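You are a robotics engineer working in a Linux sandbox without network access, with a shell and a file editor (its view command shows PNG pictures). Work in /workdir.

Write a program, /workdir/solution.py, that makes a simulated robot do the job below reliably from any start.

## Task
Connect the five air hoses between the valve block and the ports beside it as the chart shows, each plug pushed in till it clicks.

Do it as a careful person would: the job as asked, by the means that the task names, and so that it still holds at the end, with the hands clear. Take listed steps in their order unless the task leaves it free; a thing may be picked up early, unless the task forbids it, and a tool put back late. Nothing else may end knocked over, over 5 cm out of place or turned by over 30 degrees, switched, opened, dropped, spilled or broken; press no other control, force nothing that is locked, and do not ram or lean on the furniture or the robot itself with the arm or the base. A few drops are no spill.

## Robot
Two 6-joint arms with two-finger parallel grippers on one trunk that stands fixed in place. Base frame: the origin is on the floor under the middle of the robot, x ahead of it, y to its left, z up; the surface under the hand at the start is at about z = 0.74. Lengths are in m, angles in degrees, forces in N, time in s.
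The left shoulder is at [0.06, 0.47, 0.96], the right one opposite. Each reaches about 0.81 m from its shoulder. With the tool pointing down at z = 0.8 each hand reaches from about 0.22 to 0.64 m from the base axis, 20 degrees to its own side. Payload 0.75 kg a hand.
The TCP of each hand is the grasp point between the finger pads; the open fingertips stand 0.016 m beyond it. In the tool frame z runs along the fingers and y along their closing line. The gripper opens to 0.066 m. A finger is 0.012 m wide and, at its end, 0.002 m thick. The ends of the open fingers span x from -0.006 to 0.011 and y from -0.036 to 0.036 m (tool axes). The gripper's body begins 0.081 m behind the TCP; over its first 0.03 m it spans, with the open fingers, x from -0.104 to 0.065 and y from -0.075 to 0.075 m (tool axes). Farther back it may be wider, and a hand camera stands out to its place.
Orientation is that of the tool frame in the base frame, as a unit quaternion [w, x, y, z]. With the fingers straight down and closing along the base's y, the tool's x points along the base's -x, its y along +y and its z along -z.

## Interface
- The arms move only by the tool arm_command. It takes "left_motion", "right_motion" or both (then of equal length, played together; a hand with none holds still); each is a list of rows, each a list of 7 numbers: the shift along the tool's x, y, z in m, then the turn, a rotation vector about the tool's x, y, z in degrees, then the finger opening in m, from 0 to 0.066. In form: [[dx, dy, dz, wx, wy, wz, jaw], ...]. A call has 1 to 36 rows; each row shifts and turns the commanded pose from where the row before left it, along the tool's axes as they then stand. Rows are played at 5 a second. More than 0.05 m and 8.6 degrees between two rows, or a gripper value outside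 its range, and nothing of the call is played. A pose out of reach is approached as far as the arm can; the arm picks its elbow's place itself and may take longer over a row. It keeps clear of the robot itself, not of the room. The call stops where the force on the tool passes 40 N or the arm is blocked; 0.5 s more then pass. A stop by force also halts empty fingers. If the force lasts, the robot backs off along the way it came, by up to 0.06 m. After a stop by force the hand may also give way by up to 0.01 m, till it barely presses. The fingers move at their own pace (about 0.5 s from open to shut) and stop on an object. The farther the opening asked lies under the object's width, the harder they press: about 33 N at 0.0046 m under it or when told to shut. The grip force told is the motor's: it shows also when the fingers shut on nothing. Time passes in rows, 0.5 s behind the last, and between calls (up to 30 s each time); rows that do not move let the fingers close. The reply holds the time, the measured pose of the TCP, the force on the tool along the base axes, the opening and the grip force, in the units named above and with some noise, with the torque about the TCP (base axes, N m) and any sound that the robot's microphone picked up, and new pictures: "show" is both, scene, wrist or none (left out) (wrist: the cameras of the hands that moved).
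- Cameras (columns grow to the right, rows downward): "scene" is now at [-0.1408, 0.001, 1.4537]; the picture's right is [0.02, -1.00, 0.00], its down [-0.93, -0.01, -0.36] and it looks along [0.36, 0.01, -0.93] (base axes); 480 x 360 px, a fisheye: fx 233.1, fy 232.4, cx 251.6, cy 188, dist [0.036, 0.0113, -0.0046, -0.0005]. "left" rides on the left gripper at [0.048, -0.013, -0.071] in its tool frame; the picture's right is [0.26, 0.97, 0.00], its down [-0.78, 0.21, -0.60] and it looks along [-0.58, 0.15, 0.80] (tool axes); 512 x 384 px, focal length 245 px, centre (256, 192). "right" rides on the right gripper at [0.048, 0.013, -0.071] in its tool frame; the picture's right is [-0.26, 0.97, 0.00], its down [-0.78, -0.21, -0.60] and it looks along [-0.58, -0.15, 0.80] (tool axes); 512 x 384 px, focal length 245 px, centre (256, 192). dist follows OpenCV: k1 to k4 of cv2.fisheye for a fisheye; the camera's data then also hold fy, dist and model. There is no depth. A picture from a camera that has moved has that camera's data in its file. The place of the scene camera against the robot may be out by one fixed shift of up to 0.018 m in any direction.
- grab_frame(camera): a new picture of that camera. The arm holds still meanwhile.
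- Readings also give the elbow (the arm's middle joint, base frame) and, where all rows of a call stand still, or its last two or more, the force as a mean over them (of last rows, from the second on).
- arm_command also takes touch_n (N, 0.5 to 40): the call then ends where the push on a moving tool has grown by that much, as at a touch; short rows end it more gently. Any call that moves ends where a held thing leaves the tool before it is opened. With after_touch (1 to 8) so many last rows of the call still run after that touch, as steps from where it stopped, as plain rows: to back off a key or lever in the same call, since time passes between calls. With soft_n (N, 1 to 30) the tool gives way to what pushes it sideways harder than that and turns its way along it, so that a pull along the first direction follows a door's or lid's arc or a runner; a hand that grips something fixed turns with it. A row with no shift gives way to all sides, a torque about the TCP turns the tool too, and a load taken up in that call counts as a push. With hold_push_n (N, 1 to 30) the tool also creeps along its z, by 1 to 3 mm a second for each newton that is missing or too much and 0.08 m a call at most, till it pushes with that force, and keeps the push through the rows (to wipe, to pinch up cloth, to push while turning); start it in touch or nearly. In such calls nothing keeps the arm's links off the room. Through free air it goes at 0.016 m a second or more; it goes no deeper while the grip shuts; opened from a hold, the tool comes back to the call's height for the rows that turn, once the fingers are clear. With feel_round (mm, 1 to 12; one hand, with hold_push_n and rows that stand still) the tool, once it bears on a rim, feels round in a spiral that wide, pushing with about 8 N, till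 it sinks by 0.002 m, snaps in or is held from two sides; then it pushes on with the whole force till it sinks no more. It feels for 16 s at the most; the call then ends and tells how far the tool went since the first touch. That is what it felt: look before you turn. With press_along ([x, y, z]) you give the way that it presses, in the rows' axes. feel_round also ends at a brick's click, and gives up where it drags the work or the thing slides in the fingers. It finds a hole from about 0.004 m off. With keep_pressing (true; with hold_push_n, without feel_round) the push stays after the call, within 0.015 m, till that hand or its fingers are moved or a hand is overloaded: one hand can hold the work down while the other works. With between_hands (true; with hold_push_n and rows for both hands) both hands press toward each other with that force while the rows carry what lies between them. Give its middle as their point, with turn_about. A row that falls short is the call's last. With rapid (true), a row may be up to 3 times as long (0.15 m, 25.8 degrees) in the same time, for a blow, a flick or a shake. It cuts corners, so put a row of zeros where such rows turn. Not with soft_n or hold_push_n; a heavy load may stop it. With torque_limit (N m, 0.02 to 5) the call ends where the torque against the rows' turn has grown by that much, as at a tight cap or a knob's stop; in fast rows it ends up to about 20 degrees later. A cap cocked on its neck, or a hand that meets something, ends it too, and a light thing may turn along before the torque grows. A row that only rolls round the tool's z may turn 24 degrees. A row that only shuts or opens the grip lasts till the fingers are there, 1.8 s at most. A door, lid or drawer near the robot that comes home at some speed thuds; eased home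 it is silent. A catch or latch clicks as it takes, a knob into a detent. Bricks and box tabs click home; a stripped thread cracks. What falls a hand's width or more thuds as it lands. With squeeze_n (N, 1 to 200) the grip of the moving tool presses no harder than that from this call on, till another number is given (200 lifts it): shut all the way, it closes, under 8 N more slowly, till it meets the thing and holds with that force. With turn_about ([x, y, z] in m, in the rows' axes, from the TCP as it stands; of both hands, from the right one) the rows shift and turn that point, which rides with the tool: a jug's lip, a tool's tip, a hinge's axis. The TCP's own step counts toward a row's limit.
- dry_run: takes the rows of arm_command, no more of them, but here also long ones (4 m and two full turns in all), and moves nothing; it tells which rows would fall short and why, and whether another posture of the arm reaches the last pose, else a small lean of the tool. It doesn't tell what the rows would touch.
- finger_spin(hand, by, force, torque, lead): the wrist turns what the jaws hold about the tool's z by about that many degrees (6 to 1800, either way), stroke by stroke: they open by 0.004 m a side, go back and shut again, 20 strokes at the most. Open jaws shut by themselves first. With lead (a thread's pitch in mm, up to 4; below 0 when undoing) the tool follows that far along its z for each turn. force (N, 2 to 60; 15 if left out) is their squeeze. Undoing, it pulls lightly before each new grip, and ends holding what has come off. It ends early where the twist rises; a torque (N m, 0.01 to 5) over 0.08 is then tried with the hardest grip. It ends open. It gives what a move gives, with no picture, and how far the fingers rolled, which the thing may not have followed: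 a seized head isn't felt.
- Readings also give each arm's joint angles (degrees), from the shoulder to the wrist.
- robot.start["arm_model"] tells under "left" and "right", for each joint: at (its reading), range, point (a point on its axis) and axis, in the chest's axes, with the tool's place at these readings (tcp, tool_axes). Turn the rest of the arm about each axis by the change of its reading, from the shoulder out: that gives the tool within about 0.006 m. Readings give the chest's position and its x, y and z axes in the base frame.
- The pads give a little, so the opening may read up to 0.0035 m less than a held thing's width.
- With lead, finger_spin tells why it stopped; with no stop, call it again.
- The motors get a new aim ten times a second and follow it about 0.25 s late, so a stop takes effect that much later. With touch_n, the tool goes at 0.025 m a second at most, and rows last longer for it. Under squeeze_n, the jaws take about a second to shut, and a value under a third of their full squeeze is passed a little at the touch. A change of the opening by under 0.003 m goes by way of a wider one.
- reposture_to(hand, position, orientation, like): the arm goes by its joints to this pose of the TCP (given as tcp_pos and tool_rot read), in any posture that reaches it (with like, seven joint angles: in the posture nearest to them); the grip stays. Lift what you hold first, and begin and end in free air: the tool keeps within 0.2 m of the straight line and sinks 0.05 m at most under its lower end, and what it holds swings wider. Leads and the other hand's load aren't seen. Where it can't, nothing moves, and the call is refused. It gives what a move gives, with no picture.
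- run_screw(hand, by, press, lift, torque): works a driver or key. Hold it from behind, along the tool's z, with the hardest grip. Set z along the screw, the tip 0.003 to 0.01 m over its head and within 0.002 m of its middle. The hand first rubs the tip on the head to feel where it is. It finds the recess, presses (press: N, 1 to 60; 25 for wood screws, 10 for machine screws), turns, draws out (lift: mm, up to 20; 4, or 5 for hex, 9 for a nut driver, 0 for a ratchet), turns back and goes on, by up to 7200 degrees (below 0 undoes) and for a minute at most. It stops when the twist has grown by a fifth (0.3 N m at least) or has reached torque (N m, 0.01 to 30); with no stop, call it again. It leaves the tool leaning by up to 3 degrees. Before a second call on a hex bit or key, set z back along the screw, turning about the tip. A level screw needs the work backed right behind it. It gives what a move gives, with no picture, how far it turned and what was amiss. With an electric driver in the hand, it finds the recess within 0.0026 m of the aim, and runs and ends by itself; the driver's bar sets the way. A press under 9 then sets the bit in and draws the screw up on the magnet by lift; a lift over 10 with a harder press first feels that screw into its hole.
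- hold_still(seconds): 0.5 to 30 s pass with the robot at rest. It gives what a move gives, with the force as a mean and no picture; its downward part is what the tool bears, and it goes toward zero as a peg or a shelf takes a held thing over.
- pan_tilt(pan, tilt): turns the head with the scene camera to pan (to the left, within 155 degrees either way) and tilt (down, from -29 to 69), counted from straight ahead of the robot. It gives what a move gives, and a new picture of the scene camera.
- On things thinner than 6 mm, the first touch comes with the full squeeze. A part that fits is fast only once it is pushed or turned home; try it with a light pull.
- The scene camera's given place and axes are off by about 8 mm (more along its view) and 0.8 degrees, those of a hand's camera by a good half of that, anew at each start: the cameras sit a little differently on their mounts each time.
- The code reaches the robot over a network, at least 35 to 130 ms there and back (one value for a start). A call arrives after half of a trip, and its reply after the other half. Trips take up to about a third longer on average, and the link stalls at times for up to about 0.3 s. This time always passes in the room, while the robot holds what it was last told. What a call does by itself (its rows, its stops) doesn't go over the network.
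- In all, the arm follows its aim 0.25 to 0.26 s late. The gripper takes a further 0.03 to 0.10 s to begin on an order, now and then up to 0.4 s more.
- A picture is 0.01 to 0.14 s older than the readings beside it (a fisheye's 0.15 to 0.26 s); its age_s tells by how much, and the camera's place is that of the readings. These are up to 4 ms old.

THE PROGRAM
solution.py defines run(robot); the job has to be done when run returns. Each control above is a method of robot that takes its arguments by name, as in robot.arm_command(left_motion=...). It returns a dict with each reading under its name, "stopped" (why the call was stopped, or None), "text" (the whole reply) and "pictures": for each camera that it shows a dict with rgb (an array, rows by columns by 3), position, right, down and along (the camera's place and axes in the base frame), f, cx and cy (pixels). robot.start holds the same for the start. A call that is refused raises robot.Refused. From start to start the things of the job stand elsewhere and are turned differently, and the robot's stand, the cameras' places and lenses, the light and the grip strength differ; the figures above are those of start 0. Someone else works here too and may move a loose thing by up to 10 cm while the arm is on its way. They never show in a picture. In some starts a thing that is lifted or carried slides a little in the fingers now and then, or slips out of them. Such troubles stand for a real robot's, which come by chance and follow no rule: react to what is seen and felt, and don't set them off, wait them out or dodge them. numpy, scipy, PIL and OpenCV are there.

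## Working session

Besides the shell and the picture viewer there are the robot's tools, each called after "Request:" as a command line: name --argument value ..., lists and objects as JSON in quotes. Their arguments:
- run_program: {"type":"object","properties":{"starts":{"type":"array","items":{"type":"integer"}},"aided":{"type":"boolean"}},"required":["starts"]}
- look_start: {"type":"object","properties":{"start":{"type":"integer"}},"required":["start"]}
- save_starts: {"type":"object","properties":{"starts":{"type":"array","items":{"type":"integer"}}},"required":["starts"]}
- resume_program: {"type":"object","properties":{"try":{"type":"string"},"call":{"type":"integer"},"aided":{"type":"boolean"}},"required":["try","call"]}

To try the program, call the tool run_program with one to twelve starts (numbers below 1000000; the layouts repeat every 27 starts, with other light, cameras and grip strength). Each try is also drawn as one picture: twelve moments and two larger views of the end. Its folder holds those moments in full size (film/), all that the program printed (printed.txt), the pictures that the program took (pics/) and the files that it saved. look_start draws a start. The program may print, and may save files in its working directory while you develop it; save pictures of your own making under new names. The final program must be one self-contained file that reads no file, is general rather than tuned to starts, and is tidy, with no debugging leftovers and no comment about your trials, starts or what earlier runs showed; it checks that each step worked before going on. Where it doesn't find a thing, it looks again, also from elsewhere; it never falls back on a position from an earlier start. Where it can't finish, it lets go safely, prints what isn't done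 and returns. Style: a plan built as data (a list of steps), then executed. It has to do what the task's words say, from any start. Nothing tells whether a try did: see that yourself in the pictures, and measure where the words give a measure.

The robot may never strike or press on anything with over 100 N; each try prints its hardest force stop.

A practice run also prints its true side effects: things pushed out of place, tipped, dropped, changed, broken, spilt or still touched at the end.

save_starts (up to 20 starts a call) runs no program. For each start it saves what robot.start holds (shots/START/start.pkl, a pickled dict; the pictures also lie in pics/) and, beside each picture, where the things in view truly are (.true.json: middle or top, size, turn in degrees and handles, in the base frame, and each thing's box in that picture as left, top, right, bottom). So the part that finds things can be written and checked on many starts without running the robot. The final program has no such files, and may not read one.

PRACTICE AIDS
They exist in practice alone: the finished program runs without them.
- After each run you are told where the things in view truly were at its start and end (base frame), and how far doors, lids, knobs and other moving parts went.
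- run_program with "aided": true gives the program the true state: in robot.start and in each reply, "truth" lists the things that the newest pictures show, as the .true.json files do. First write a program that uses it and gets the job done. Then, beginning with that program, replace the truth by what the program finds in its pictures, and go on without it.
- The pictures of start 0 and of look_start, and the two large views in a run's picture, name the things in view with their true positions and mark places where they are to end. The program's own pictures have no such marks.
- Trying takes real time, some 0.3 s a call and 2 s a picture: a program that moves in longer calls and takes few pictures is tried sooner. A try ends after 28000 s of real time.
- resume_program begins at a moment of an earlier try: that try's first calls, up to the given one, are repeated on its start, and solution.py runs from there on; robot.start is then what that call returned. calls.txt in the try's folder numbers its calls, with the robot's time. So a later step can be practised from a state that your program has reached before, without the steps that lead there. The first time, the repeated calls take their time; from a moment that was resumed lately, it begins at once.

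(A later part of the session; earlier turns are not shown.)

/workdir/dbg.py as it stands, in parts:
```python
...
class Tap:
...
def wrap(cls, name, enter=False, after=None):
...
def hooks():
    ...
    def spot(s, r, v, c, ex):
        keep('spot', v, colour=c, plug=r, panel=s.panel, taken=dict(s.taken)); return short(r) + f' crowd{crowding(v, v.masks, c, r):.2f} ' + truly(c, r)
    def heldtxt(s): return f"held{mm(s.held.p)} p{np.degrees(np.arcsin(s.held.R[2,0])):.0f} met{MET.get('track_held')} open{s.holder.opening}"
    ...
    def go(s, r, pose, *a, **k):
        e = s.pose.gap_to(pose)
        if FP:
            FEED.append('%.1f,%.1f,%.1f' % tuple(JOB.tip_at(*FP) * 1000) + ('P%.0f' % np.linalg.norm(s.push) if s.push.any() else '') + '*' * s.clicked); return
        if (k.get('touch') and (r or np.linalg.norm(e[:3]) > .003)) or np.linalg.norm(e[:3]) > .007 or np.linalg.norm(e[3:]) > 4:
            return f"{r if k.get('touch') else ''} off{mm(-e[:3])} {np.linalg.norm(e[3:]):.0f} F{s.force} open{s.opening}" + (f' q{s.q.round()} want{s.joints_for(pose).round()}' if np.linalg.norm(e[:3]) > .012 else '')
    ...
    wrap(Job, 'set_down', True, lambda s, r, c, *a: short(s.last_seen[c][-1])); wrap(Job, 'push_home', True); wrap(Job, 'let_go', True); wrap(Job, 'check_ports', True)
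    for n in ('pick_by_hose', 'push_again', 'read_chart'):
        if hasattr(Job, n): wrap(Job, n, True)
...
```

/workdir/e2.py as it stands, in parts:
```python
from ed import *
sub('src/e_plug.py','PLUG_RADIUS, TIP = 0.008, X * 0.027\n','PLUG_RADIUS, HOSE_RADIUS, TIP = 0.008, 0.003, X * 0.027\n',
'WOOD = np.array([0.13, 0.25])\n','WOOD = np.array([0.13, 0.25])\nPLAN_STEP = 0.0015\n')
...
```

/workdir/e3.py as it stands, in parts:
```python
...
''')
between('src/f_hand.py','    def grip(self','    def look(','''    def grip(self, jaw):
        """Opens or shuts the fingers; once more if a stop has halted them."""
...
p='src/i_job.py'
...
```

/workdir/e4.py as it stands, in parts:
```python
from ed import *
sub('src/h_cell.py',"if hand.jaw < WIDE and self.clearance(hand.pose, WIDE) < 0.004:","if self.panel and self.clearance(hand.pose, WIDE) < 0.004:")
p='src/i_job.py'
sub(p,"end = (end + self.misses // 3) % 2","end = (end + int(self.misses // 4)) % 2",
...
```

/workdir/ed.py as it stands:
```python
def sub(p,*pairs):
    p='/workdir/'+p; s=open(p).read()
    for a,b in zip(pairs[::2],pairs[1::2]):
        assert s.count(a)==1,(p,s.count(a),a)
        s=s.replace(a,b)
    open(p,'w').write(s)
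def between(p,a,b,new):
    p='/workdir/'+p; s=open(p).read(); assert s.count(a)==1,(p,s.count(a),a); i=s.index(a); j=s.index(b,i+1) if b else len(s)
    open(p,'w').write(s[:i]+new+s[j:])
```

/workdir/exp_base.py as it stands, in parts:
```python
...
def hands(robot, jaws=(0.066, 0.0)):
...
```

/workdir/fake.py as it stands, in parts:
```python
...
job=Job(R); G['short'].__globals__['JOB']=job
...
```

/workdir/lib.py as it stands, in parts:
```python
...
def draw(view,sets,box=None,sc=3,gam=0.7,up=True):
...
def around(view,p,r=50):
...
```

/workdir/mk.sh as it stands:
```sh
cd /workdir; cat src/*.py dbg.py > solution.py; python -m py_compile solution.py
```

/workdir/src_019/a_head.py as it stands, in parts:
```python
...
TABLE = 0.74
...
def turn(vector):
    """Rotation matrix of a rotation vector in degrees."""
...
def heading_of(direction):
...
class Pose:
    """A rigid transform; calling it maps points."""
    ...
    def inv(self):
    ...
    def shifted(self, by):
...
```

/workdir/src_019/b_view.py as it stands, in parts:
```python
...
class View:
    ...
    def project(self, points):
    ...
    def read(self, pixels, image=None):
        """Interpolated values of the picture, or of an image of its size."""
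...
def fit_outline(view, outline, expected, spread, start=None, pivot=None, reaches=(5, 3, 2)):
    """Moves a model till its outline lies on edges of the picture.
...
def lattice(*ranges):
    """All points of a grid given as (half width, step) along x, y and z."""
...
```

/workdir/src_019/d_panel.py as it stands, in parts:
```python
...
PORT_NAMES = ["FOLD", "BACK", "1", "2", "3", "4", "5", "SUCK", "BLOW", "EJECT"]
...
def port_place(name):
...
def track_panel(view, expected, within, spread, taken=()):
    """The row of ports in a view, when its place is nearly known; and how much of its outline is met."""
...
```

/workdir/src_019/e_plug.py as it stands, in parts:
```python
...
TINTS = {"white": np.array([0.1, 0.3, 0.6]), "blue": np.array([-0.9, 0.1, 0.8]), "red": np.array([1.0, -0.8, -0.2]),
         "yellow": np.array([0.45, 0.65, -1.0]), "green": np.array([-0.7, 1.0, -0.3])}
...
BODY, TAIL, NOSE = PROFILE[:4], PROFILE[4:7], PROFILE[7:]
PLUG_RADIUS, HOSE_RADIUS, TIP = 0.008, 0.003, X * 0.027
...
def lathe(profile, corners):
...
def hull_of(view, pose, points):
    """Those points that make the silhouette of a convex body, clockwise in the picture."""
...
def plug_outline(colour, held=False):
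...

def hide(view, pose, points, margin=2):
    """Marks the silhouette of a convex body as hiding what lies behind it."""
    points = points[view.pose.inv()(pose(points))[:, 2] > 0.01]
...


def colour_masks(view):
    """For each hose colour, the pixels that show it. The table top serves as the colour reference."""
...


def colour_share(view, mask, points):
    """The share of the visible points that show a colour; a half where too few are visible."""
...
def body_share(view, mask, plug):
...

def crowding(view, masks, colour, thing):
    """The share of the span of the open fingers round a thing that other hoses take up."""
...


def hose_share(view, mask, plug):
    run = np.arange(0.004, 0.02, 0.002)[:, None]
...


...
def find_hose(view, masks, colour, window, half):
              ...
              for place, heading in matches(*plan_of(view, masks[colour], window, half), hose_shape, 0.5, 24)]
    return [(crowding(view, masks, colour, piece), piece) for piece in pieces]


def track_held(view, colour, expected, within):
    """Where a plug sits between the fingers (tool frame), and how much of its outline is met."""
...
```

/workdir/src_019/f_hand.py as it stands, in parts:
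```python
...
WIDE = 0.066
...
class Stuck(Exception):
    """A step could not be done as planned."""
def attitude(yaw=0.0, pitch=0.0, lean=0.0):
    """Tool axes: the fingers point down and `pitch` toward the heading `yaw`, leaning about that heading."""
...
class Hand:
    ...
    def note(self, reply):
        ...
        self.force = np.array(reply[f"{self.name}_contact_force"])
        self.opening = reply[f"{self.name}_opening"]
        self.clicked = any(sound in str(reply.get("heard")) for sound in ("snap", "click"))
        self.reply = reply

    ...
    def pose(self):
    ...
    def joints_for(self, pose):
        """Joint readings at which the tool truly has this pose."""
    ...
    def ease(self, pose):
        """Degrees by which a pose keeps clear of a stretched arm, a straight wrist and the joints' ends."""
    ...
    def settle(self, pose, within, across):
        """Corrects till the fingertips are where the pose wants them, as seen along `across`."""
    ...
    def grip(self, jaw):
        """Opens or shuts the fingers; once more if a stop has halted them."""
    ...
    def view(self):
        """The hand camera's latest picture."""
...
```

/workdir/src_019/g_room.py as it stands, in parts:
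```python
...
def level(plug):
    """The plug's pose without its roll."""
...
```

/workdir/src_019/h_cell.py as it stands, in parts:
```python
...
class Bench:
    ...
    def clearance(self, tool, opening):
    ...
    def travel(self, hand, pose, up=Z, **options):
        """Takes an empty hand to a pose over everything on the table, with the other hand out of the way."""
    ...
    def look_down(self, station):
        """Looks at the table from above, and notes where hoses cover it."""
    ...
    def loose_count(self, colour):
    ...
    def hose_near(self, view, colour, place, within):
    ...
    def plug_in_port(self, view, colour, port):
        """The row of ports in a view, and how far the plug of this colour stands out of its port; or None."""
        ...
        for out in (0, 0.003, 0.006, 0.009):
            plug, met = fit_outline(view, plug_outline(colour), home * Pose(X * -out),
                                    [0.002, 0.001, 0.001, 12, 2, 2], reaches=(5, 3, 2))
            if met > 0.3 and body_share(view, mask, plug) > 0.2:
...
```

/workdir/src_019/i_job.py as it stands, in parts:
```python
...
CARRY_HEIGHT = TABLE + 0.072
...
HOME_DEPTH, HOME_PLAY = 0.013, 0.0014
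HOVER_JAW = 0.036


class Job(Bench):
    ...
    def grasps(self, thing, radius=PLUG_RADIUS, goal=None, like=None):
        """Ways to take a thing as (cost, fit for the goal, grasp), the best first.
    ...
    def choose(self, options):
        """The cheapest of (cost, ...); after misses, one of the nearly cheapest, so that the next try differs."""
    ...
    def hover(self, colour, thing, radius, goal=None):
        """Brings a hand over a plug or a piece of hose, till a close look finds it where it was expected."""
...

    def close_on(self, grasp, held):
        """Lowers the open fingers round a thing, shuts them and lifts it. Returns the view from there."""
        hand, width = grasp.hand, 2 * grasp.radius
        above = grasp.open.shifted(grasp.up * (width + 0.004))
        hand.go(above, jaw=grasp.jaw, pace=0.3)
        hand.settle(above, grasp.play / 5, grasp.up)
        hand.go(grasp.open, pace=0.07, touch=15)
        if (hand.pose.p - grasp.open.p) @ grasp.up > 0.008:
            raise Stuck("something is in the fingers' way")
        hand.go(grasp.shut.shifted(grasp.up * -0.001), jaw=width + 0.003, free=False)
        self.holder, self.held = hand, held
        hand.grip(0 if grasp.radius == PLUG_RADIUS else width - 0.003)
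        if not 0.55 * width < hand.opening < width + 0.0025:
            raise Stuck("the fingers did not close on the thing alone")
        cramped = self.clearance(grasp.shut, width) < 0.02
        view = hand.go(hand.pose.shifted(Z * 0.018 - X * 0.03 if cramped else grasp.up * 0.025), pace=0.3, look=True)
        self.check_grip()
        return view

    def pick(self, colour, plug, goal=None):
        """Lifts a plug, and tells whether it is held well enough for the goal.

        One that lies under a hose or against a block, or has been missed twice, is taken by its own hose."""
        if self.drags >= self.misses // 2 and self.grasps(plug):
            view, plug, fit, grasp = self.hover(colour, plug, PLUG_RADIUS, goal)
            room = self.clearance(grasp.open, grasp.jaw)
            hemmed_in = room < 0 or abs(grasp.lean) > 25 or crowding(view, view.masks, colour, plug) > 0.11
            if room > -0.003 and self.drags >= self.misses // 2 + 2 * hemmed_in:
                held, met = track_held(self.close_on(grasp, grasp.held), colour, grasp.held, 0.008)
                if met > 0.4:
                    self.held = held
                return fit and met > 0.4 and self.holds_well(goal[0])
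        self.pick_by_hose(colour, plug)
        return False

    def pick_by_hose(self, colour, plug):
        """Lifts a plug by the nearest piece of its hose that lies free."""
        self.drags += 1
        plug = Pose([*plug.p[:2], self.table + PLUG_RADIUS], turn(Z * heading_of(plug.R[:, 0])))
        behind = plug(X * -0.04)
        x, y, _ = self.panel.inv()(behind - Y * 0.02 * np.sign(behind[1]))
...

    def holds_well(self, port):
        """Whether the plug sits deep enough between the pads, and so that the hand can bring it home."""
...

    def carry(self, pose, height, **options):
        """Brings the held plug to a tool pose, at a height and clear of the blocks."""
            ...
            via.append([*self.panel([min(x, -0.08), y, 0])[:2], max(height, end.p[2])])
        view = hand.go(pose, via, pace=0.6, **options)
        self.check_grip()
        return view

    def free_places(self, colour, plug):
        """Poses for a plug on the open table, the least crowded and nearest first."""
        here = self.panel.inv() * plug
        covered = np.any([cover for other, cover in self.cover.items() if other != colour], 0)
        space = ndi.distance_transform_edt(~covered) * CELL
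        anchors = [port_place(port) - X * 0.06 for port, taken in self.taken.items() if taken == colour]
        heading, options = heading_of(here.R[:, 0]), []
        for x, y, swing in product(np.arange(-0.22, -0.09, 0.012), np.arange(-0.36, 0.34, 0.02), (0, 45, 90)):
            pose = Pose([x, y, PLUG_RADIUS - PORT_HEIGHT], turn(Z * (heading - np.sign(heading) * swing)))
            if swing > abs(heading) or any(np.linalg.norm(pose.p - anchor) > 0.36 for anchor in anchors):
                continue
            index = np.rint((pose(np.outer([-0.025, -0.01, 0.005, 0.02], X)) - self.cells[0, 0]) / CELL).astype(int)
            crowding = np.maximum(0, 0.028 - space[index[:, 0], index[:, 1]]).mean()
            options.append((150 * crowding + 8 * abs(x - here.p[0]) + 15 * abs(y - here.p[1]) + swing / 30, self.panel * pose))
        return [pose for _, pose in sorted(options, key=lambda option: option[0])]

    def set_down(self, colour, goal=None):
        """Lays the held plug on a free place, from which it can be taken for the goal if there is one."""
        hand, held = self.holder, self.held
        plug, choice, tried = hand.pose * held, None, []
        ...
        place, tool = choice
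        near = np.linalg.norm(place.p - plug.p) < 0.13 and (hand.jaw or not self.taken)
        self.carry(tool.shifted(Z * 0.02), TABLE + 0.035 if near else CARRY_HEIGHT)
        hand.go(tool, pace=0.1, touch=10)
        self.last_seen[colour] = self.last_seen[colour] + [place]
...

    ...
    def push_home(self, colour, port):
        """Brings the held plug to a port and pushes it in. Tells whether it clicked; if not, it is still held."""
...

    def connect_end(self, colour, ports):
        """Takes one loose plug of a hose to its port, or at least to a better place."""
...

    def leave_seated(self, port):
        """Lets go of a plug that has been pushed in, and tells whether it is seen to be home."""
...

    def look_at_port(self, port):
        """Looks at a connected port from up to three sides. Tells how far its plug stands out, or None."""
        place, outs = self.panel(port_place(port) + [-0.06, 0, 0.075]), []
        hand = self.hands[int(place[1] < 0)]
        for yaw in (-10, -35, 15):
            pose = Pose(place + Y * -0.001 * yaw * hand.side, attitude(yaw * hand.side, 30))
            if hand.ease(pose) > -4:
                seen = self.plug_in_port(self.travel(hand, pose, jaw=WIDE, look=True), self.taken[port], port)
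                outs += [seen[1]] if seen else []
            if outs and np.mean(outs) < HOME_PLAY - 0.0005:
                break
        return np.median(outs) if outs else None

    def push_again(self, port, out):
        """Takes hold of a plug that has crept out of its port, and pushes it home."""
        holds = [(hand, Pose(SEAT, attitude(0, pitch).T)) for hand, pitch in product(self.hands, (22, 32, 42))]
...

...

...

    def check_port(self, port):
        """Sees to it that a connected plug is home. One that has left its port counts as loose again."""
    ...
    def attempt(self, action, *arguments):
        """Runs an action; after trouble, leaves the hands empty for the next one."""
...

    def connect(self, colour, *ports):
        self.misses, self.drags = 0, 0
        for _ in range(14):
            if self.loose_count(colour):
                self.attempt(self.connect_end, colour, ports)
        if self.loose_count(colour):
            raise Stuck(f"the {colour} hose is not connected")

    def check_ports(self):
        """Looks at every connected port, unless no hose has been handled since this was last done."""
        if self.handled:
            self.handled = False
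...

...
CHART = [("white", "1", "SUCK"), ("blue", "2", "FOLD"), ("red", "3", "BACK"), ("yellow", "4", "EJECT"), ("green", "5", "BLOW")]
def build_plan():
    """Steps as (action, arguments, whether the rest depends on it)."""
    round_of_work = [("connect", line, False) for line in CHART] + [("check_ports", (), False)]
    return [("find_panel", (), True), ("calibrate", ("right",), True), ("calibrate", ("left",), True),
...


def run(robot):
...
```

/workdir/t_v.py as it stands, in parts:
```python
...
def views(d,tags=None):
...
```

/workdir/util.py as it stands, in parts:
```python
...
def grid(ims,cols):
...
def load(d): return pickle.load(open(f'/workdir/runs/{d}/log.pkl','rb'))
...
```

View /workdir/v/a.png

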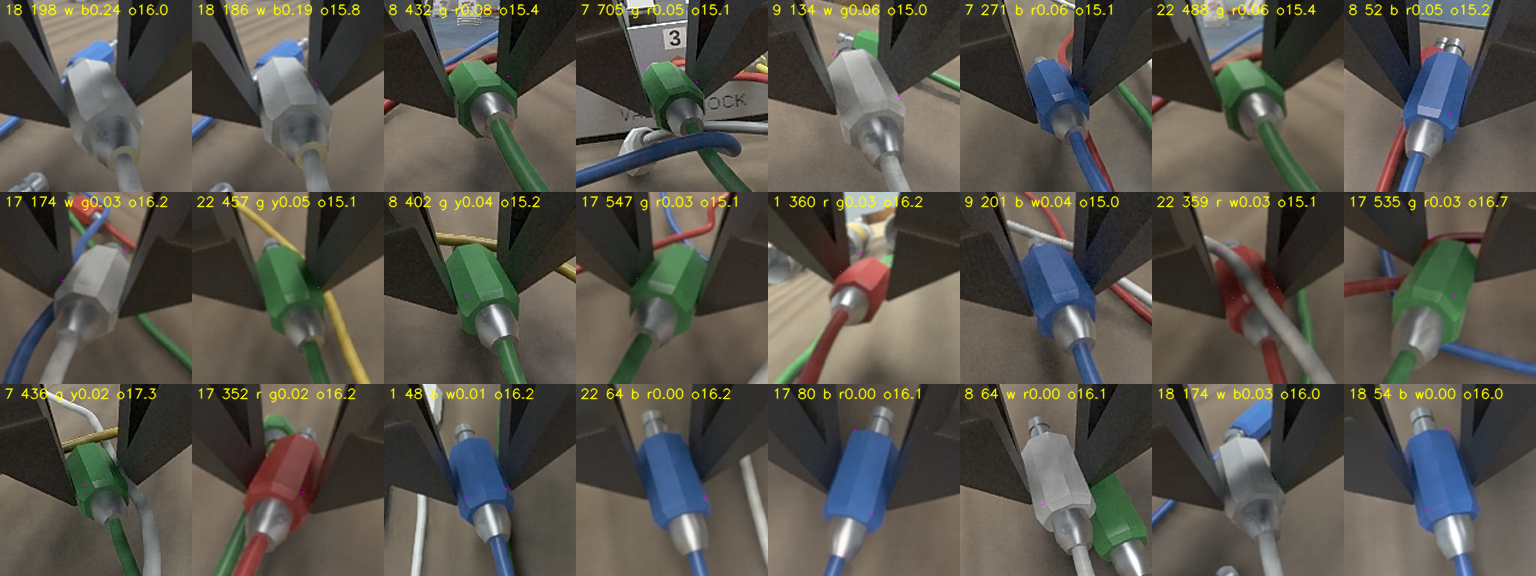

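```bash
cd /workdir && grep -E "!|plug_in_port|check_ports" runs/019_start22/out.txt | cut -c1-150; python - <<'E'
from util import *
L=load('019_start22'); last=None
for i,(n,k,r) in enumerate(L):
    for t in r.get('truth') or []:
        if t['name']=='white hose plug' and t['centre'][2]>.78 and t['centre'][1]<-.1 and t['centre'][0]>.49:
            if t['centre']!=last: print(i,t['centre'],t['yaw'],t['tilt'])
            last=t['centre']
E
grep -iE "white|went|side" runs/019_start22/printed.txt | cut -c1-400 | tail; grep -h '!' runs/019_start{1,8,11,17,18}/out.txt | cut -c1-130
```

```text
  78      ! None row 6 (right hand): the force on the tool changed by as muc 
 214    ! None row 9 (right hand): the held thing left the tool; the comma 
 246  plug_in_port -> 2 1.1 [0.498]
 511  check_ports ()
 516    plug_in_port -> 1 1.3 [0.498]
 525  check_ports ()
 525  check_ports ()
158 [0.492, -0.195, 0.785] -90.0 90
159 [0.494, -0.195, 0.785] -90.0 90
160 [0.495, -0.195, 0.785] -90.0 90
161 [0.497, -0.195, 0.785] -90.0 90
162 [0.499, -0.195, 0.785] -90.0 90
342 [0.499, -0.194, 0.785] -92.0 91
343 [0.499, -0.194, 0.784] -93.0 92
344 [0.498, -0.194, 0.784] -93.0 93
345 [0.498, -0.194, 0.785] -92.0 91
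347 [0.498, -0.195, 0.785] -90.0 89
360 [0.497, -0.194, 0.785] -94.0 89
421 [0.497, -0.195, 0.785] -91.0 90
511 [0.497, -0.195, 0.786] -91.0 88
  60      ! None row 6 (left hand): the force on the tool changed by as much 
  78      ! None row 5 (right hand): the force on the tool changed by as muc 
  95      ! None row 6 (left hand): the force on the tool changed by as much 
 117      ! None row 6 (left hand): the force on the tool changed by as much 
 188    ! None row 8 (left hand): the held thing left the tool; the comman 
 523      ! None row 6 (left hand): the force on the tool changed by as much 
 272      ! None row 4 (right hand): the held thing left the tool; the comma 
 294      ! None row 2 (right hand): the held thing left the tool; the comma 
  52      ! None row 6 (right hand): the force on the tool changed by as muc 
  55      ! None row 1 (right hand): the force on the tool passed its limit  1, the hardest at 40 N
 311      ! None row 4 (left hand): the held thing left the tool; the comman 
  71    ! None row 9 (right hand): the force on the tool changed by as muc 
  88    ! None row 6 (left hand): the force on the tool changed by as much 
 208      ! None row 6 (right hand): the force on the tool changed by as muc 
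 314      ! None row 6 (right hand): the force on the tool changed by as muc 
 317      ! None row 4 (right hand): the held thing left the tool; the comma 
```

```bash
cd /workdir && cat t_seat.py; cat > t_cr4.py <<'E'
from t_ns import *
def bare(v,colour,plug):
    m=colour_masks(v)
    shape=np.zeros_like(v.hidden)
    cv2.fillConvexPoly(shape,np.rint(v.project(plug(hull_of(v,plug,lathe(BODY*[1,.88],8))))).astype(np.int32),1)
    hide(v,plug,lathe(np.r_[TAIL,[[-.035,.005]]],8))
    s=(shape>0)&(v.hidden==0)
    if s.sum()<50: return 1
    return 1-sum(m[c][s].mean() for c in m if c!='white') if colour=='white' else m[colour][s].mean()
R=[]
for d in sorted(glob.glob('runs/'+sys.argv[1]+'*')):
    d=d[5:]
    for v in views(d,('held',)):
        if v.opening<.011: continue
        b=bare(v,v.colour,v.plug)
        R.append((b,txt(draw(v,[],around(v,v.plug.p,80),1.0),f'{v.run[9:]} {v.call} {v.colour[0]} {b:.2f}',s=.45)))
R.sort(key=lambda r:r[0]); print(len(R),[round(float(r[0]),2) for r in R[:40]])
wr('a',grid([r[1] for r in R[:16]],8))
E
python t_cr4.py 019
```

```text
from t_v import *
def gap(v,colour,port,panel0,taken):
    panel,pm=track_panel(v,panel0,0.005,[0.002]*3+[0.5]*3,[*taken,port])
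    ex=panel*Pose(port_place(port)-X*BODY[-1,0])
    plug,met=fit_outline(v,plug_outline(colour),ex,[0.003,0.001,0.001,12,2,2],reaches=(7,4,2))
    return (ex.inv()*plug).p,met,pm,plug
if __name__=='__main__':
  for d in sys.argv[1:]:
    out={0:[],1:[]}
    for v in views(d,['seated']):
        e,met,pm,plug=gap(v,v.colour,v.port,v.panel,v.taken)
        T=[t for t in v.truth or [] if t['name']==v.colour+' hose plug']
        t=min(T,key=lambda t:np.linalg.norm(t['centre']-plug.p)) if T else None
        tr=((t['centre'][0]-0.499+.025)%.05-.025)*1000 if t and np.linalg.norm(t['centre']-plug.p)<.03 else np.nan
        out[int(v.opening>.05)].append(f'{v.port[:2]}{v.colour[0]}:{e[0]*1000:.1f}/{tr:.0f}({met:.1f})')
    print(d,'near',*out[0]); print('   far',*out[1])
112 [0.62, 0.85, 0.86, 0.97, 0.98, 0.99, 1.0, 1.0, 1.0, 1.0, 1.0, 1.0, 1.0, 1.0, 1.0, 1.0, 1.0, 1.0, 1.0, 1.0, 1.0, 1.0, 1.0, 1.0, 1.0, 1.0, 1.0, 1.0, 1.0, 1.0, 1.0, 1.0, 1.0, 1.0, 1.0, 1.0, 1.0, 1.0, 1.0, 1.0]
```

View /workdir/v/a.png

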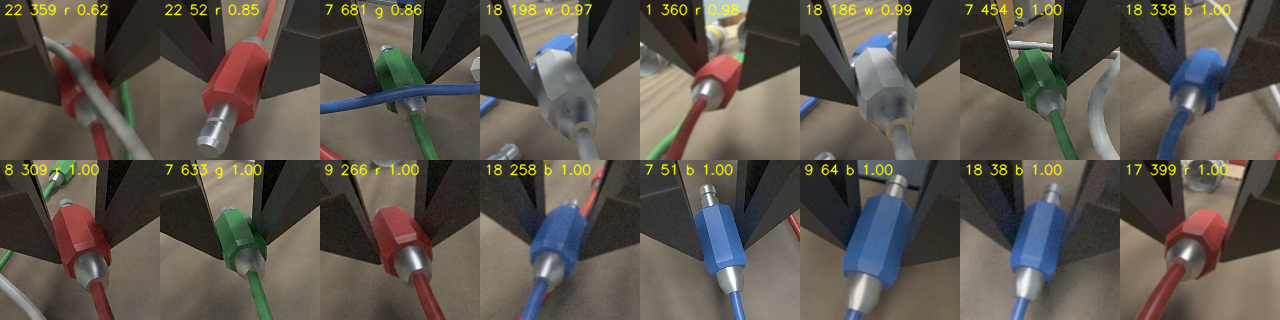

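```bash
cd /workdir && cat > t_seat.py <<'E'
from t_v import *
def est(v,panel,spread,piv,pen=8):
    home=panel*Pose(port_place(v.port)-X*BODY[-1,0]); mask=colour_masks(v)[v.colour]; fits=[]
    for out in (0,.003,.006,.009):
        plug,met=fit_outline(v,plug_outline(v.colour),home*Pose(X*-out),spread,pivot=home*Pose(X*piv),reaches=(5,3,2))
        if met>.3 and body_share(v,mask,plug)>.2: fits.append((met-pen*out,-home.inv()(plug.p)[0]))
    return max(fits)[1]*1e3 if fits else np.nan
if __name__=='__main__':
  R=[];N=[]
  for d in sorted(glob.glob('runs/'+sys.argv[1]+'*')):
    d=d[5:]
    for v in views(d,['seated']):
        panel=track_panel(v,v.panel,0.005,[0.002]*3+[0.5]*3,v.taken)[0]; p=panel(port_place(v.port))
        T=[t for t in v.truth or [] if t['name']==v.colour+' hose plug' and np.linalg.norm(t['centre']-p)<.035]
        if not T: continue
        tr=-((T[0]['centre'][0]-0.499+.025)%.05-.025)*1000
        R.append([v.opening>.05,tr,est(v,panel,[.002,.001,.001,12,2,2],0),est(v,panel,[.002,.0005,.0005,12,3,3],.018),est(v,panel,[.003,.0003,.0003,12,3,3],.018)]); N.append(f'{d[9:]} {v.call} {v.port}')
  R=np.array(R)
  for far in (0,1):
    S=R[(R[:,0]==far)&(np.abs(R[:,1])<.5)][:,2:]; print(far,len(S),np.nanmean(S,0),np.nanstd(S,0),np.nanmax(S,0),np.isnan(S).sum(0))
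  for n,r in zip(N,R):
    if abs(r[1])>.5: print(n,r.round(1))
E
python t_seat.py 019
```

```text
0 71 [-0.2109 -0.433  -0.7635] [0.4865 0.5481 0.5306] [0.8443 0.9269 0.4685] [0 0 0]
1 60 [-0.1862 -0.5058 -0.7997] [0.529  0.5556 0.5424] [1.5093 1.3173 0.7358] [0 0 0]
1 425 EJECT [0.  1.  1.  0.9 0.3]
1 568 1 [ 1.   1.  -0.3  0.  -0.3]
1 576 EJECT [ 1.   1.   0.3 -0.3 -0.6]
17 388 BACK [0.  1.  0.8 0.3 0.1]
17 568 BACK [1.  1.  2.  1.8 1.4]
17 569 BACK [1.  1.  0.4 0.9 0.3]
17 570 BACK [1.  1.  0.7 0.5 0.3]
22 246 2 [ 0.   1.   1.1  0.4 -0.1]
22 516 1 [1.  1.  1.3 1.4 0.4]
22 517 1 [ 1.   1.   0.1 -0.1 -0.3]
22 518 2 [ 1.   1.   0.  -0.3 -0.3]
22 523 SUCK [1.  2.  0.5 1.4 0.3]
7 390 EJECT [ 0.   1.   0.4  0.  -0.1]
7 728 FOLD [1.  2.  1.4 1.  0.9]
7 729 FOLD [1.  2.  1.9 1.3 1.2]
7 730 FOLD [1.  2.  1.4 1.  1. ]
7 736 2 [1.  3.  1.3 0.9 0.9]
7 737 2 [1.  3.  1.3 0.9 1. ]
7 738 2 [1.  3.  1.8 1.4 1.7]
7 742 SUCK [1.  4.  3.  4.9 4.4]
7 743 SUCK [1.  4.  2.1 2.6 3. ]
7 744 SUCK [1.  4.  2.5 2.6 2.8]
7 745 SUCK [0.  4.  1.8 2.4 2.6]
7 756 SUCK [0.  2.  0.6 0.5 0.2]
7 758 SUCK [1.  2.  0.7 0.5 0.1]
7 759 SUCK [ 1.   2.  -0.5  0.7  0.6]
9 221 2 [ 0.   1.  -0.  -0.6 -0.9]
```

```bash
cd /workdir && cat > t_seat2.py <<'E'
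from t_v import *
ims=[]
for d,calls in (('019_start22',(523,522,516,519)),('019_start7',(728,736,737,742,758,756,745,759))):
    for v in views(d,['seated']):
        if v.call in calls:
            ims.append(txt(draw(v,[],around(v,v.panel(port_place(v.port)-X*.008),42),3),f'{v.call} {v.port}'))
wr('a',grid(ims,6))
E
python t_seat2.py
```

```text
(no output)
```

View /workdir/v/a.png

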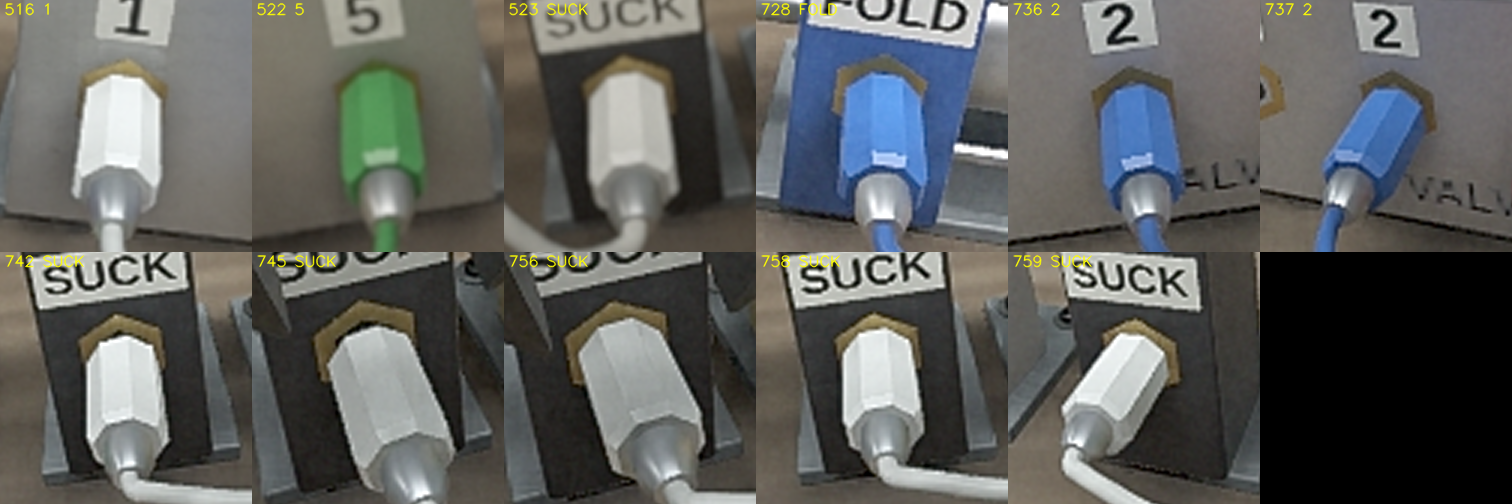

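```bash
cd /workdir && cat > e5.py <<'E'
from ed import *
between('src/e_plug.py','def crowding(','def hose_share(','''def crowding(view, masks, colours, thing, height=0.0):
    """The share of the span of the open fingers round a thing, up to a height over it, that hoses take up."""
    span = lattice((0.009, 0.002), (0.015, 0.001), (height / 2, 0.006)) + [0.002, 0, height / 2]
    return sum(colour_share(view, masks[colour], level(thing)(span)) for colour in colours)


def bare_share(view, colour, plug):
    """The share of a plug's body that no other hose covers. Hides the plug's metal parts in the view."""
    masks, body = view.masks or colour_masks(view), np.zeros_like(view.hidden)
    cv2.fillConvexPoly(body, silhouette(view, plug, lathe(BODY * [1, 0.88], 8)), 1)
    hide(view, plug, lathe(np.r_[TAIL, [[-0.035, 0.005]]], 8))
    hide(view, plug, lathe(NOSE, 8))
    body = (body > 0) & (view.hidden == 0)
    if body.sum() < 50:
        return 1.0
    if colour == "white":
        return 1 - sum(mask[body].mean() for other, mask in masks.items() if other != colour)
    return masks[colour][body].mean()


''')
between('src/e_plug.py','def hide(','def colour_masks(','''def silhouette(view, pose, points):
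    return np.rint(np.clip(view.project(pose(hull_of(view, pose, points))), -2e4, 2e4)).astype(np.int32)


def hide(view, pose, points, margin=2):
    """Marks the silhouette of a convex body as hiding what lies behind it."""
    points = points[view.pose.inv()(pose(points))[:, 2] > 0.01]
    if len(points) > 2:
        shape = silhouette(view, pose, points)
        cv2.fillConvexPoly(view.hidden, shape, 1)
        cv2.polylines(view.hidden, [shape], True, 1, 2 * margin)


''')
sub('src/e_plug.py','crowding(view, masks, colour, piece), piece)','crowding(view, masks, set(TINTS) - {colour}, piece), piece)')
sub('src/f_hand.py','''        self.opening = reply[f"{self.name}_opening"]
''','''        self.opening, self.squeeze = reply[f"{self.name}_opening"], reply[f"{self.name}_grasp_force"]
''')
E
python e5.py; cat > t_cr2.py <<'E'
from t_ns import *
R=[]
for d in sorted(glob.glob('runs/'+sys.argv[1]+'*')):
    d=d[5:]; V=views(d,('spot','held','hose'))
    for v,n in zip(V,V[1:]+[None]):
        if v.tag!='spot' or v.call>640: continue
        m=masks(v); b=bare_share(v,v.colour,v.plug); c=crowding(v,m,set(v.taken.values())-{v.colour},v.plug,.018); o=crowding(v,m,set(TINTS)-{v.colour},v.plug)
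        R.append((b,c,o,txt(txt(draw(v,[],around(v,v.plug.p,62),1.25),f'{v.run[9:]} {v.call} n{len(v.taken)}',s=.45),f'{b:.2f} {c:.2f} {o:.2f}',(4,148),s=.45)))
A=sorted([r for r in R if r[0]<.985],key=lambda r:r[0]); Bb=sorted([r for r in R if r[0]>=.9 and r[1]>.005],key=lambda r:-r[1]); print(len(R),len(A),len(Bb))
wr('a',np.vstack([grid([r[3] for r in A[-30:]],10),grid([r[3] for r in Bb[:20]],10)]))
E
python t_cr2.py 019
```

```text
156 16 21
```

View /workdir/v/a.png

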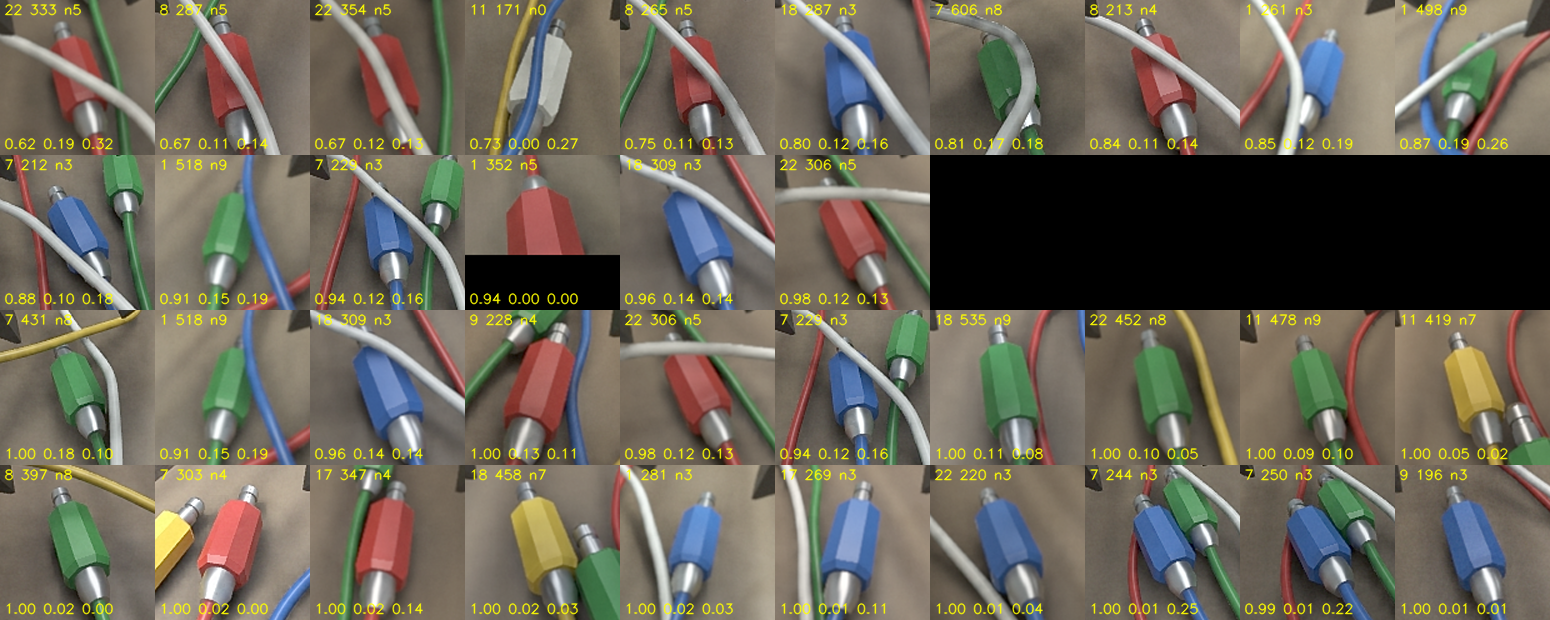

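```bash
cd /workdir && cat > e6.py <<'E'
from ed import *
J='src/i_job.py'
sub(J,'''HOVER_JAW = 0.036
''','''HOVER_JAW, HOSE_JAW = 0.036, 0.0025
# How far connected hoses arch out from the faces, how far a plug trails behind the carried one,
# and how far to the right and left a hose may be drawn.
ARCH_REACH, TRAIL, DRAW_LIMITS = 0.21, 0.445, (-0.46, 0.40)
''')
between(J,'    def close_on(','    def holds_well(','''    def close_on(self, grasp, held):
        """Lowers the open fingers round a thing, shuts them and lifts it. Returns the view from there.

        The fingers come in to a plug's flanks while still above the hoses on the table, and slide down along them."""
        hand, width = grasp.hand, 2 * grasp.radius
        above, beside = (grasp.open.shifted(grasp.up * lift) for lift in (width + 0.004, max(0, width - 0.01)))
        hand.go(above, jaw=grasp.jaw, pace=0.3)
        hand.settle(above, grasp.play / 5, grasp.up)
        hand.go(beside, pace=0.07, touch=15)
        if (hand.pose.p - beside.p) @ grasp.up > 0.006:
            raise Stuck("something is in the fingers' way")
        if grasp.radius == PLUG_RADIUS:
            hand.grip(width + 0.002)
        hand.go(grasp.shut.shifted(grasp.up * -0.001), jaw=width + 0.002, pace=0.07, free=False)
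        if (hand.pose.p - grasp.shut.p) @ grasp.up > 0.002:
            hand.go(hand.pose.shifted(grasp.up * 0.0003), free=False)
        self.holder, self.held = hand, held
        hand.grip(0 if grasp.radius == PLUG_RADIUS else HOSE_JAW)
        self.check_grip()
        if hand.opening > width + 0.001:
            raise Stuck("the fingers did not close on the thing alone")
        cramped = self.clearance(grasp.shut, width) < 0.02
        view = hand.go(hand.pose.shifted(Z * 0.018 - X * 0.03 if cramped else grasp.up * 0.025), pace=0.3, look=True)
        self.check_grip()
        return view

    def is_covered(self, view, colour, plug):
        """Whether the fingers would catch another hose with this plug."""
        others = set(TINTS) - {colour}
        return (bare_share(view, colour, plug) < 0.9 or crowding(view, view.masks, others, plug) > 0.2
                or crowding(view, view.masks, others & set(self.taken.values()), plug, 0.018) > 0.06)

    def pick(self, colour, plug, goal=None):
        """Lifts a plug, and tells whether it is held well enough for the goal.

        One that lies under a hose or against a block, or has been missed twice, is taken by its own hose."""
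        if self.drags >= self.misses // 2 and self.grasps(plug):
            view, plug, fit, grasp = self.hover(colour, plug, PLUG_RADIUS, goal)
            room = self.clearance(grasp.open, grasp.jaw)
            drags_first = 3 if self.is_covered(view, colour, plug) else 2 * (room < 0 or abs(grasp.lean) > 25)
            if room > -0.003 and self.drags >= self.misses // 2 + drags_first:
                view = self.close_on(grasp, grasp.held)
                held, met = track_held(view, colour, grasp.held, 0.008)
                if met < 0.4:
                    return False
                if bare_share(view, colour, view.tool * held) < 0.9 - 0.04 * self.misses:
                    raise Stuck("another hose lies between the fingers")
                self.held = held
                return fit and self.holds_well(goal[0])
        self.pick_by_hose(colour, plug)
        return False

    def pick_by_hose(self, colour, plug):
        """Takes the nearest free piece of a plug's hose, and pulls the plug back to where that piece lay."""
        self.drags += 1
        plug = Pose([*plug.p[:2], self.table + PLUG_RADIUS], turn(Z * heading_of(plug.R[:, 0])))
        behind = plug(X * -0.04)
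        x, y, _ = self.panel.inv()(behind - Y * 0.02 * np.sign(behind[1]))
        view = self.look_down((np.clip(x - 0.08, -0.25, -0.12), y, 0.12))
        pieces, options = self.hose_near(view, colour, behind, 0.12), []
        for crowded, piece in sorted(pieces, key=lambda item: np.linalg.norm(item[1].p - behind))[:8]:
            alone = sum(np.linalg.norm(piece.p - other.p) < 0.025 for _, other in pieces) < 2
            cost = 30 * np.linalg.norm(piece.p - behind) + 25 * crowded + alone
            if np.linalg.norm(piece.p - plug.p) > 0.03:
                options += [(cost + more, piece) for more, _, _ in self.grasps(piece, HOSE_RADIUS)[:1]]
        _, piece, _, grasp = self.hover(colour, *self.choose(options), HOSE_RADIUS)
        self.close_on(grasp, grasp.shut.inv() * plug)
        hand, pull = grasp.hand, (piece.p - plug.p) * [1, 1, 0]
        pull *= min(1, 0.05 / np.linalg.norm(pull))
        x, y, z = self.panel.inv()(hand.pose.p + pull)
        pose = Pose(self.panel([np.clip(x, -0.25, -0.06), y, z]), hand.pose.R)
        if hand.ease(pose) > -3:
            hand.go(pose, pace=0.4)
            self.check_grip()

    def check_grip(self):
        hand = self.holder
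        if hand.squeeze < 1.5 or hand.opening < (HOSE_JAW if hand.jaw else 0.011):
            raise Stuck("the fingers do not hold the thing")

''')
sub(J,'''        view = hand.go(pose, via, pace=0.6, **options)
        self.check_grip()
        return view
''','''        view = hand.go(pose, via, pace=0.6, **options)
        self.check_grip()
        if np.linalg.norm(hand.pose.p - pose.p) > 0.015:
            raise Stuck("the hose is caught")
        return view

    def is_fenced_off(self, plug, goal):
        """Whether connected hoses arch over the way from a plug back to its port, so that it would hook them."""
        (x, y, _), home, side = self.panel.inv()(plug.p), port_place(goal[0])[1], goal[1]
        return x > -ARCH_REACH and any(0 < (port_place(port)[1] - home) * side < (y - home) * side + 0.03
                                       for port in self.taken)

    def draw_through(self, port, side):
        """Pulls the held plug aside till the one that trails behind it has slid in front of its own port."""
        hand = self.holder
        x, y, _ = self.panel.inv()(hand.pose.p)
        lifted = [*hand.pose.p[:2], CARRY_HEIGHT]
        for stop in np.arange(np.clip(port_place(port)[1] + side * (0.02 - TRAIL), *DRAW_LIMITS), y, side * 0.02):
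            pose = Pose([*self.panel([np.clip(x, -0.19, -0.11), stop, 0])[:2], CARRY_HEIGHT + 0.015], hand.pose.R)
            if hand.ease(pose) > 0 and abs(hand.joints_for(pose)[5] - hand.q[5]) < 120:
                hand.go(pose, [lifted], pace=0.5)
                return self.check_grip()
''',
'''            if swing > abs(heading) or any(np.linalg.norm(pose.p - anchor) > 0.36 for anchor in anchors):
                continue
''','''            pushed = self.holder.jaw and here.inv()(pose.p)[0] > 0.02
            if swing > abs(heading) or any(np.linalg.norm(pose.p - anchor) > 0.36 for anchor in anchors):
                continue
''',
'''            crowding = np.maximum(0, 0.028 - space[index[:, 0], index[:, 1]]).mean()
            options.append((150 * crowding + 8 * abs(x - here.p[0]) + 15 * abs(y - here.p[1]) + swing / 30, self.panel * pose))
''','''            cost = 200 * np.maximum(0, 0.028 - space[index[:, 0], index[:, 1]]).mean() + 4 * pushed + swing / 30
            options.append((cost + np.abs(pose.p - here.p) @ [8, 15, 0], self.panel * pose))
''',
'''        near = np.linalg.norm(place.p - plug.p) < 0.13 and (hand.jaw or not self.taken)
        self.carry(tool.shifted(Z * 0.02), TABLE + 0.035 if near else CARRY_HEIGHT)
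''','''        near = np.linalg.norm(place.p - plug.p) < 0.13 and (hand.jaw or not self.taken)
        self.carry(tool.shifted(Z * 0.02), TABLE + (0.05 if hand.jaw else 0.035) if near else CARRY_HEIGHT)
''')
between(J,'    def connect_end(','    def leave_seated(','''    def connect_end(self, colour, ports, plugs):
        """Takes one of the loose plugs of a hose to its port, or at least to a better place."""
        left, right = sorted(ports, key=lambda port: -port_place(port)[1])
        goals = [goal for goal in ((left, 1), (right, -1)) if goal[0] not in self.taken]
        plugs, trailing = sorted(plugs, key=lambda plug: -plug.p[1]), None
        if len(plugs) == 2:
            # The end goes first that frees the other one, or else draws the hose out rather than bunching it up.
            end = np.argmax([self.is_fenced_off(plugs[1 - end], goals[1 - end])
                             + np.linalg.norm(self.panel(port_place(goals[end][0])) - plugs[1 - end].p) for end in (0, 1)])
            end = int(end + self.misses // 4) % 2
            plug, goal, trailing = plugs[end], goals[end], (plugs[1 - end], goals[1 - end])
        else:
            plug, hose = plugs[0], self.cells[self.cover[colour]]
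            goal = goals[-1 if (hose[:, 1] > self.panel.inv()(plug.p)[1]).sum() > len(hose) / 2 else 0]
        ready = self.pick(colour, plug, goal)
        if ready and trailing and self.is_fenced_off(*trailing):
            self.draw_through(*trailing[1])
        if ready and self.push_home(colour, goal[0]):
            self.taken[goal[0]], self.misses, self.drags = colour, 0, 0
            self.last_seen[colour].remove(plug)
            if not self.leave_seated(goal[0]):
                self.check_port(goal[0])
        else:
            self.set_down(colour, goal)
            self.misses += 0.5

''')
between(J,'    def look_at_port(','    def push_again(','''    def look_at_port(self, port):
        """Looks steeply down on a connected port, from up to three sides. Tells how far its plug stands out, or None."""
        place, outs = self.panel(port_place(port) + Z * 0.05), []
        hand = self.hands[int(place[1] < 0)]
        for yaw in np.multiply((-10, -35, 15), hand.side):
            poses = (Pose(place - turn(Z * yaw) @ X * (0.028 + 0.0005 * pitch), attitude(yaw, pitch)) for pitch in range(0, 40, 5))
            pose = next((pose for pose in poses if hand.ease(pose) > -1 and self.clearance(pose, HOVER_JAW) > 0.008), None)
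            if pose:
                seen = self.plug_in_port(self.travel(hand, pose, jaw=HOVER_JAW, look=True), self.taken[port], port)
                outs += [seen[1]] if seen else []
            if outs and np.mean(outs) < HOME_PLAY - 0.0005:
                break
        return np.median(outs) if outs else None

''')
between(J,'    def connect(self','    def check_ports(','''    def connect(self, colour, *ports):
        self.misses, self.drags = 0, 0
        while self.loose_count(colour):
            if self.misses > 6:
                raise Stuck(f"the {colour} hose could not be connected")
            if self.attempt(self.survey, [colour]):
                if not self.last_seen[colour]:
                    raise Stuck(f"no loose {colour} plug is to be seen")
                self.attempt(self.connect_end, colour, ports, self.last_seen[colour])

''')
sub(J,'''    round_of_work = [("connect", line, False) for line in CHART]''','''    lines = sorted(CHART, key=lambda line: -min(port_place(port)[1] for port in line[1:]))
    round_of_work = [("connect", line, False) for line in lines]''')
sub('src/h_cell.py','''            plug, met = fit_outline(view, plug_outline(colour), home * Pose(X * -out),
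                                    [0.002, 0.001, 0.001, 12, 2, 2], reaches=(5, 3, 2))''','''            plug, met = fit_outline(view, plug_outline(colour), home * Pose(X * -out), [0.002, 0.0006, 0.0006, 12, 3, 3],
                                    pivot=home * Pose(X * 0.018))''')
sub('dbg.py',"f' crowd{crowding(v, v.masks, c, r):.2f} '","f' crowd{crowding(v, v.masks, set(TINTS) - {c}, r):.2f} '",
"for n in ('pick_by_hose', 'push_again', 'read_chart'):","wrap(Job, 'is_covered', after=lambda s, r, *a: r and 'COVERED')\n    for n in ('pick_by_hose', 'push_again', 'read_chart', 'draw_through'):")
E
python e6.py; sh mk.sh; cat > t_look.py <<'E'
exec(open('fake.py').read().split("if __name__")[0])
for off in ((0,0),(.05,-.15),(.05,0),(0,.1)):
    job.panel=Pose([.511+off[0],-.02+off[1],.785]); job.taken={p:'red' for p in PORT_NAMES}; o=[]
    for port in PORT_NAMES:
        place=job.panel(port_place(port)+Z*.05); hand=job.hands[int(place[1]<0)]; r=[]
        for yaw in np.multiply((-10,-35,15),hand.side):
            poses=((pitch,Pose(place - turn(Z * yaw) @ X * (0.028 + 0.0005 * pitch), attitude(yaw, pitch))) for pitch in range(0, 40, 5))
            r.append(next((str(p) for p,pose in poses if hand.ease(pose)>-1 and job.clearance(pose,HOVER_JAW)>.008),'-'))
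        o.append(port+':'+'/'.join(r))
    print(off,*o)
    h=job.hands[1]
    print([round(h.ease(Pose([*job.panel([x,-.46,0])[:2],.827],attitude(yaw,p)))) for x in (-.19,-.11) for yaw in (-110,-90,-45) for p in (22,42)])
E
python t_look.py
```

```text
(0, 0) FOLD:0/0/0 BACK:0/0/0 1:0/0/5 2:5/20/15 3:10/20/20 4:0/20/5 5:0/0/5 SUCK:5/20/0 BLOW:5/20/5 EJECT:0/0/5
[31, 17, 33, 21, 20, 16, 36, 24, 34, 29, 22, 16]
(0.05, -0.15) FOLD:5/5/10 BACK:25/20/- 1:5/20/10 2:0/20/5 3:0/20/5 4:0/20/5 5:0/0/5 SUCK:5/20/0 BLOW:5/20/5 EJECT:0/0/5
[34, 27, 32, 23, 11, 1, 35, 29, 33, 25, 18, 9]
(0.05, 0) FOLD:0/0/0 BACK:0/0/0 1:10/5/15 2:20/20/- 3:20/20/- 4:10/20/15 5:0/0/5 SUCK:5/20/0 BLOW:5/20/5 EJECT:0/0/5
[34, 21, 34, 26, 21, 16, 36, 28, 34, 29, 25, 17]
(0, 0.1) FOLD:0/0/0 BACK:0/0/0 1:0/0/5 2:0/20/5 3:0/20/5 4:5/20/10 5:10/5/25 SUCK:5/20/0 BLOW:5/20/5 EJECT:0/0/5
[19, 11, 31, 18, 30, 23, 26, 19, 36, 26, 31, 22]
```

```bash
cd /workdir && python - <<'E'
from ed import *
J='src/i_job.py'
sub(J,"np.multiply((-10, -35, 15), hand.side)","np.multiply((-5, -18, 8), hand.side)","self.clearance(pose, HOVER_JAW) > 0.008","self.clearance(pose, WIDE) > 0.006",
"self.travel(hand, pose, jaw=HOVER_JAW, look=True), self.taken[port]","self.travel(hand, pose, jaw=WIDE, look=True), self.taken[port]",
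"place - turn(Z * yaw) @ X * (0.028 + 0.0005 * pitch)","place - turn(Z * yaw) @ X * (0.026 + 0.0005 * (pitch + abs(yaw)))",
'''        while self.loose_count(colour):
            if self.misses > 6:
                raise Stuck(f"the {colour} hose could not be connected")
            if self.attempt(self.survey, [colour]):
                if not self.last_seen[colour]:
                    raise Stuck(f"no loose {colour} plug is to be seen")
                self.attempt(self.connect_end, colour, ports, self.last_seen[colour])
''','''        for _ in range(14):
            if self.loose_count(colour) and self.misses < 7 and self.attempt(self.survey, [colour]):
                if not self.last_seen[colour]:
                    raise Stuck(f"no loose {colour} plug is to be seen")
                self.attempt(self.connect_end, colour, ports, self.last_seen[colour])
        if self.loose_count(colour):
            raise Stuck(f"the {colour} hose is not connected")
''')
sub('t_look.py',"(-10,-35,15)","(-5,-18,8)","0.028 + 0.0005 * pitch","0.026 + 0.0005 * (pitch+abs(yaw))","HOVER_JAW)>.008","WIDE)>.006")
E
sh mk.sh; python t_look.py | grep FOLD
```

```text
(0, 0) FOLD:0/0/0 BACK:0/0/0 1:0/0/0 2:10/5/10 3:10/5/15 4:0/0/0 5:0/0/0 SUCK:0/5/0 BLOW:0/5/0 EJECT:0/0/0
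(0.05, -0.15) FOLD:5/0/5 BACK:25/20/35 1:5/5/10 2:0/0/0 3:0/0/0 4:0/0/0 5:0/0/0 SUCK:0/5/0 BLOW:0/5/0 EJECT:0/0/0
(0.05, 0) FOLD:0/0/0 BACK:0/0/0 1:10/5/10 2:20/15/25 3:20/15/30 4:10/5/15 5:0/0/0 SUCK:0/5/0 BLOW:0/5/0 EJECT:0/0/0
(0, 0.1) FOLD:0/0/0 BACK:0/0/0 1:0/0/0 2:0/0/0 3:0/0/0 4:5/0/10 5:10/5/15 SUCK:0/5/0 BLOW:0/5/0 EJECT:0/0/0
```

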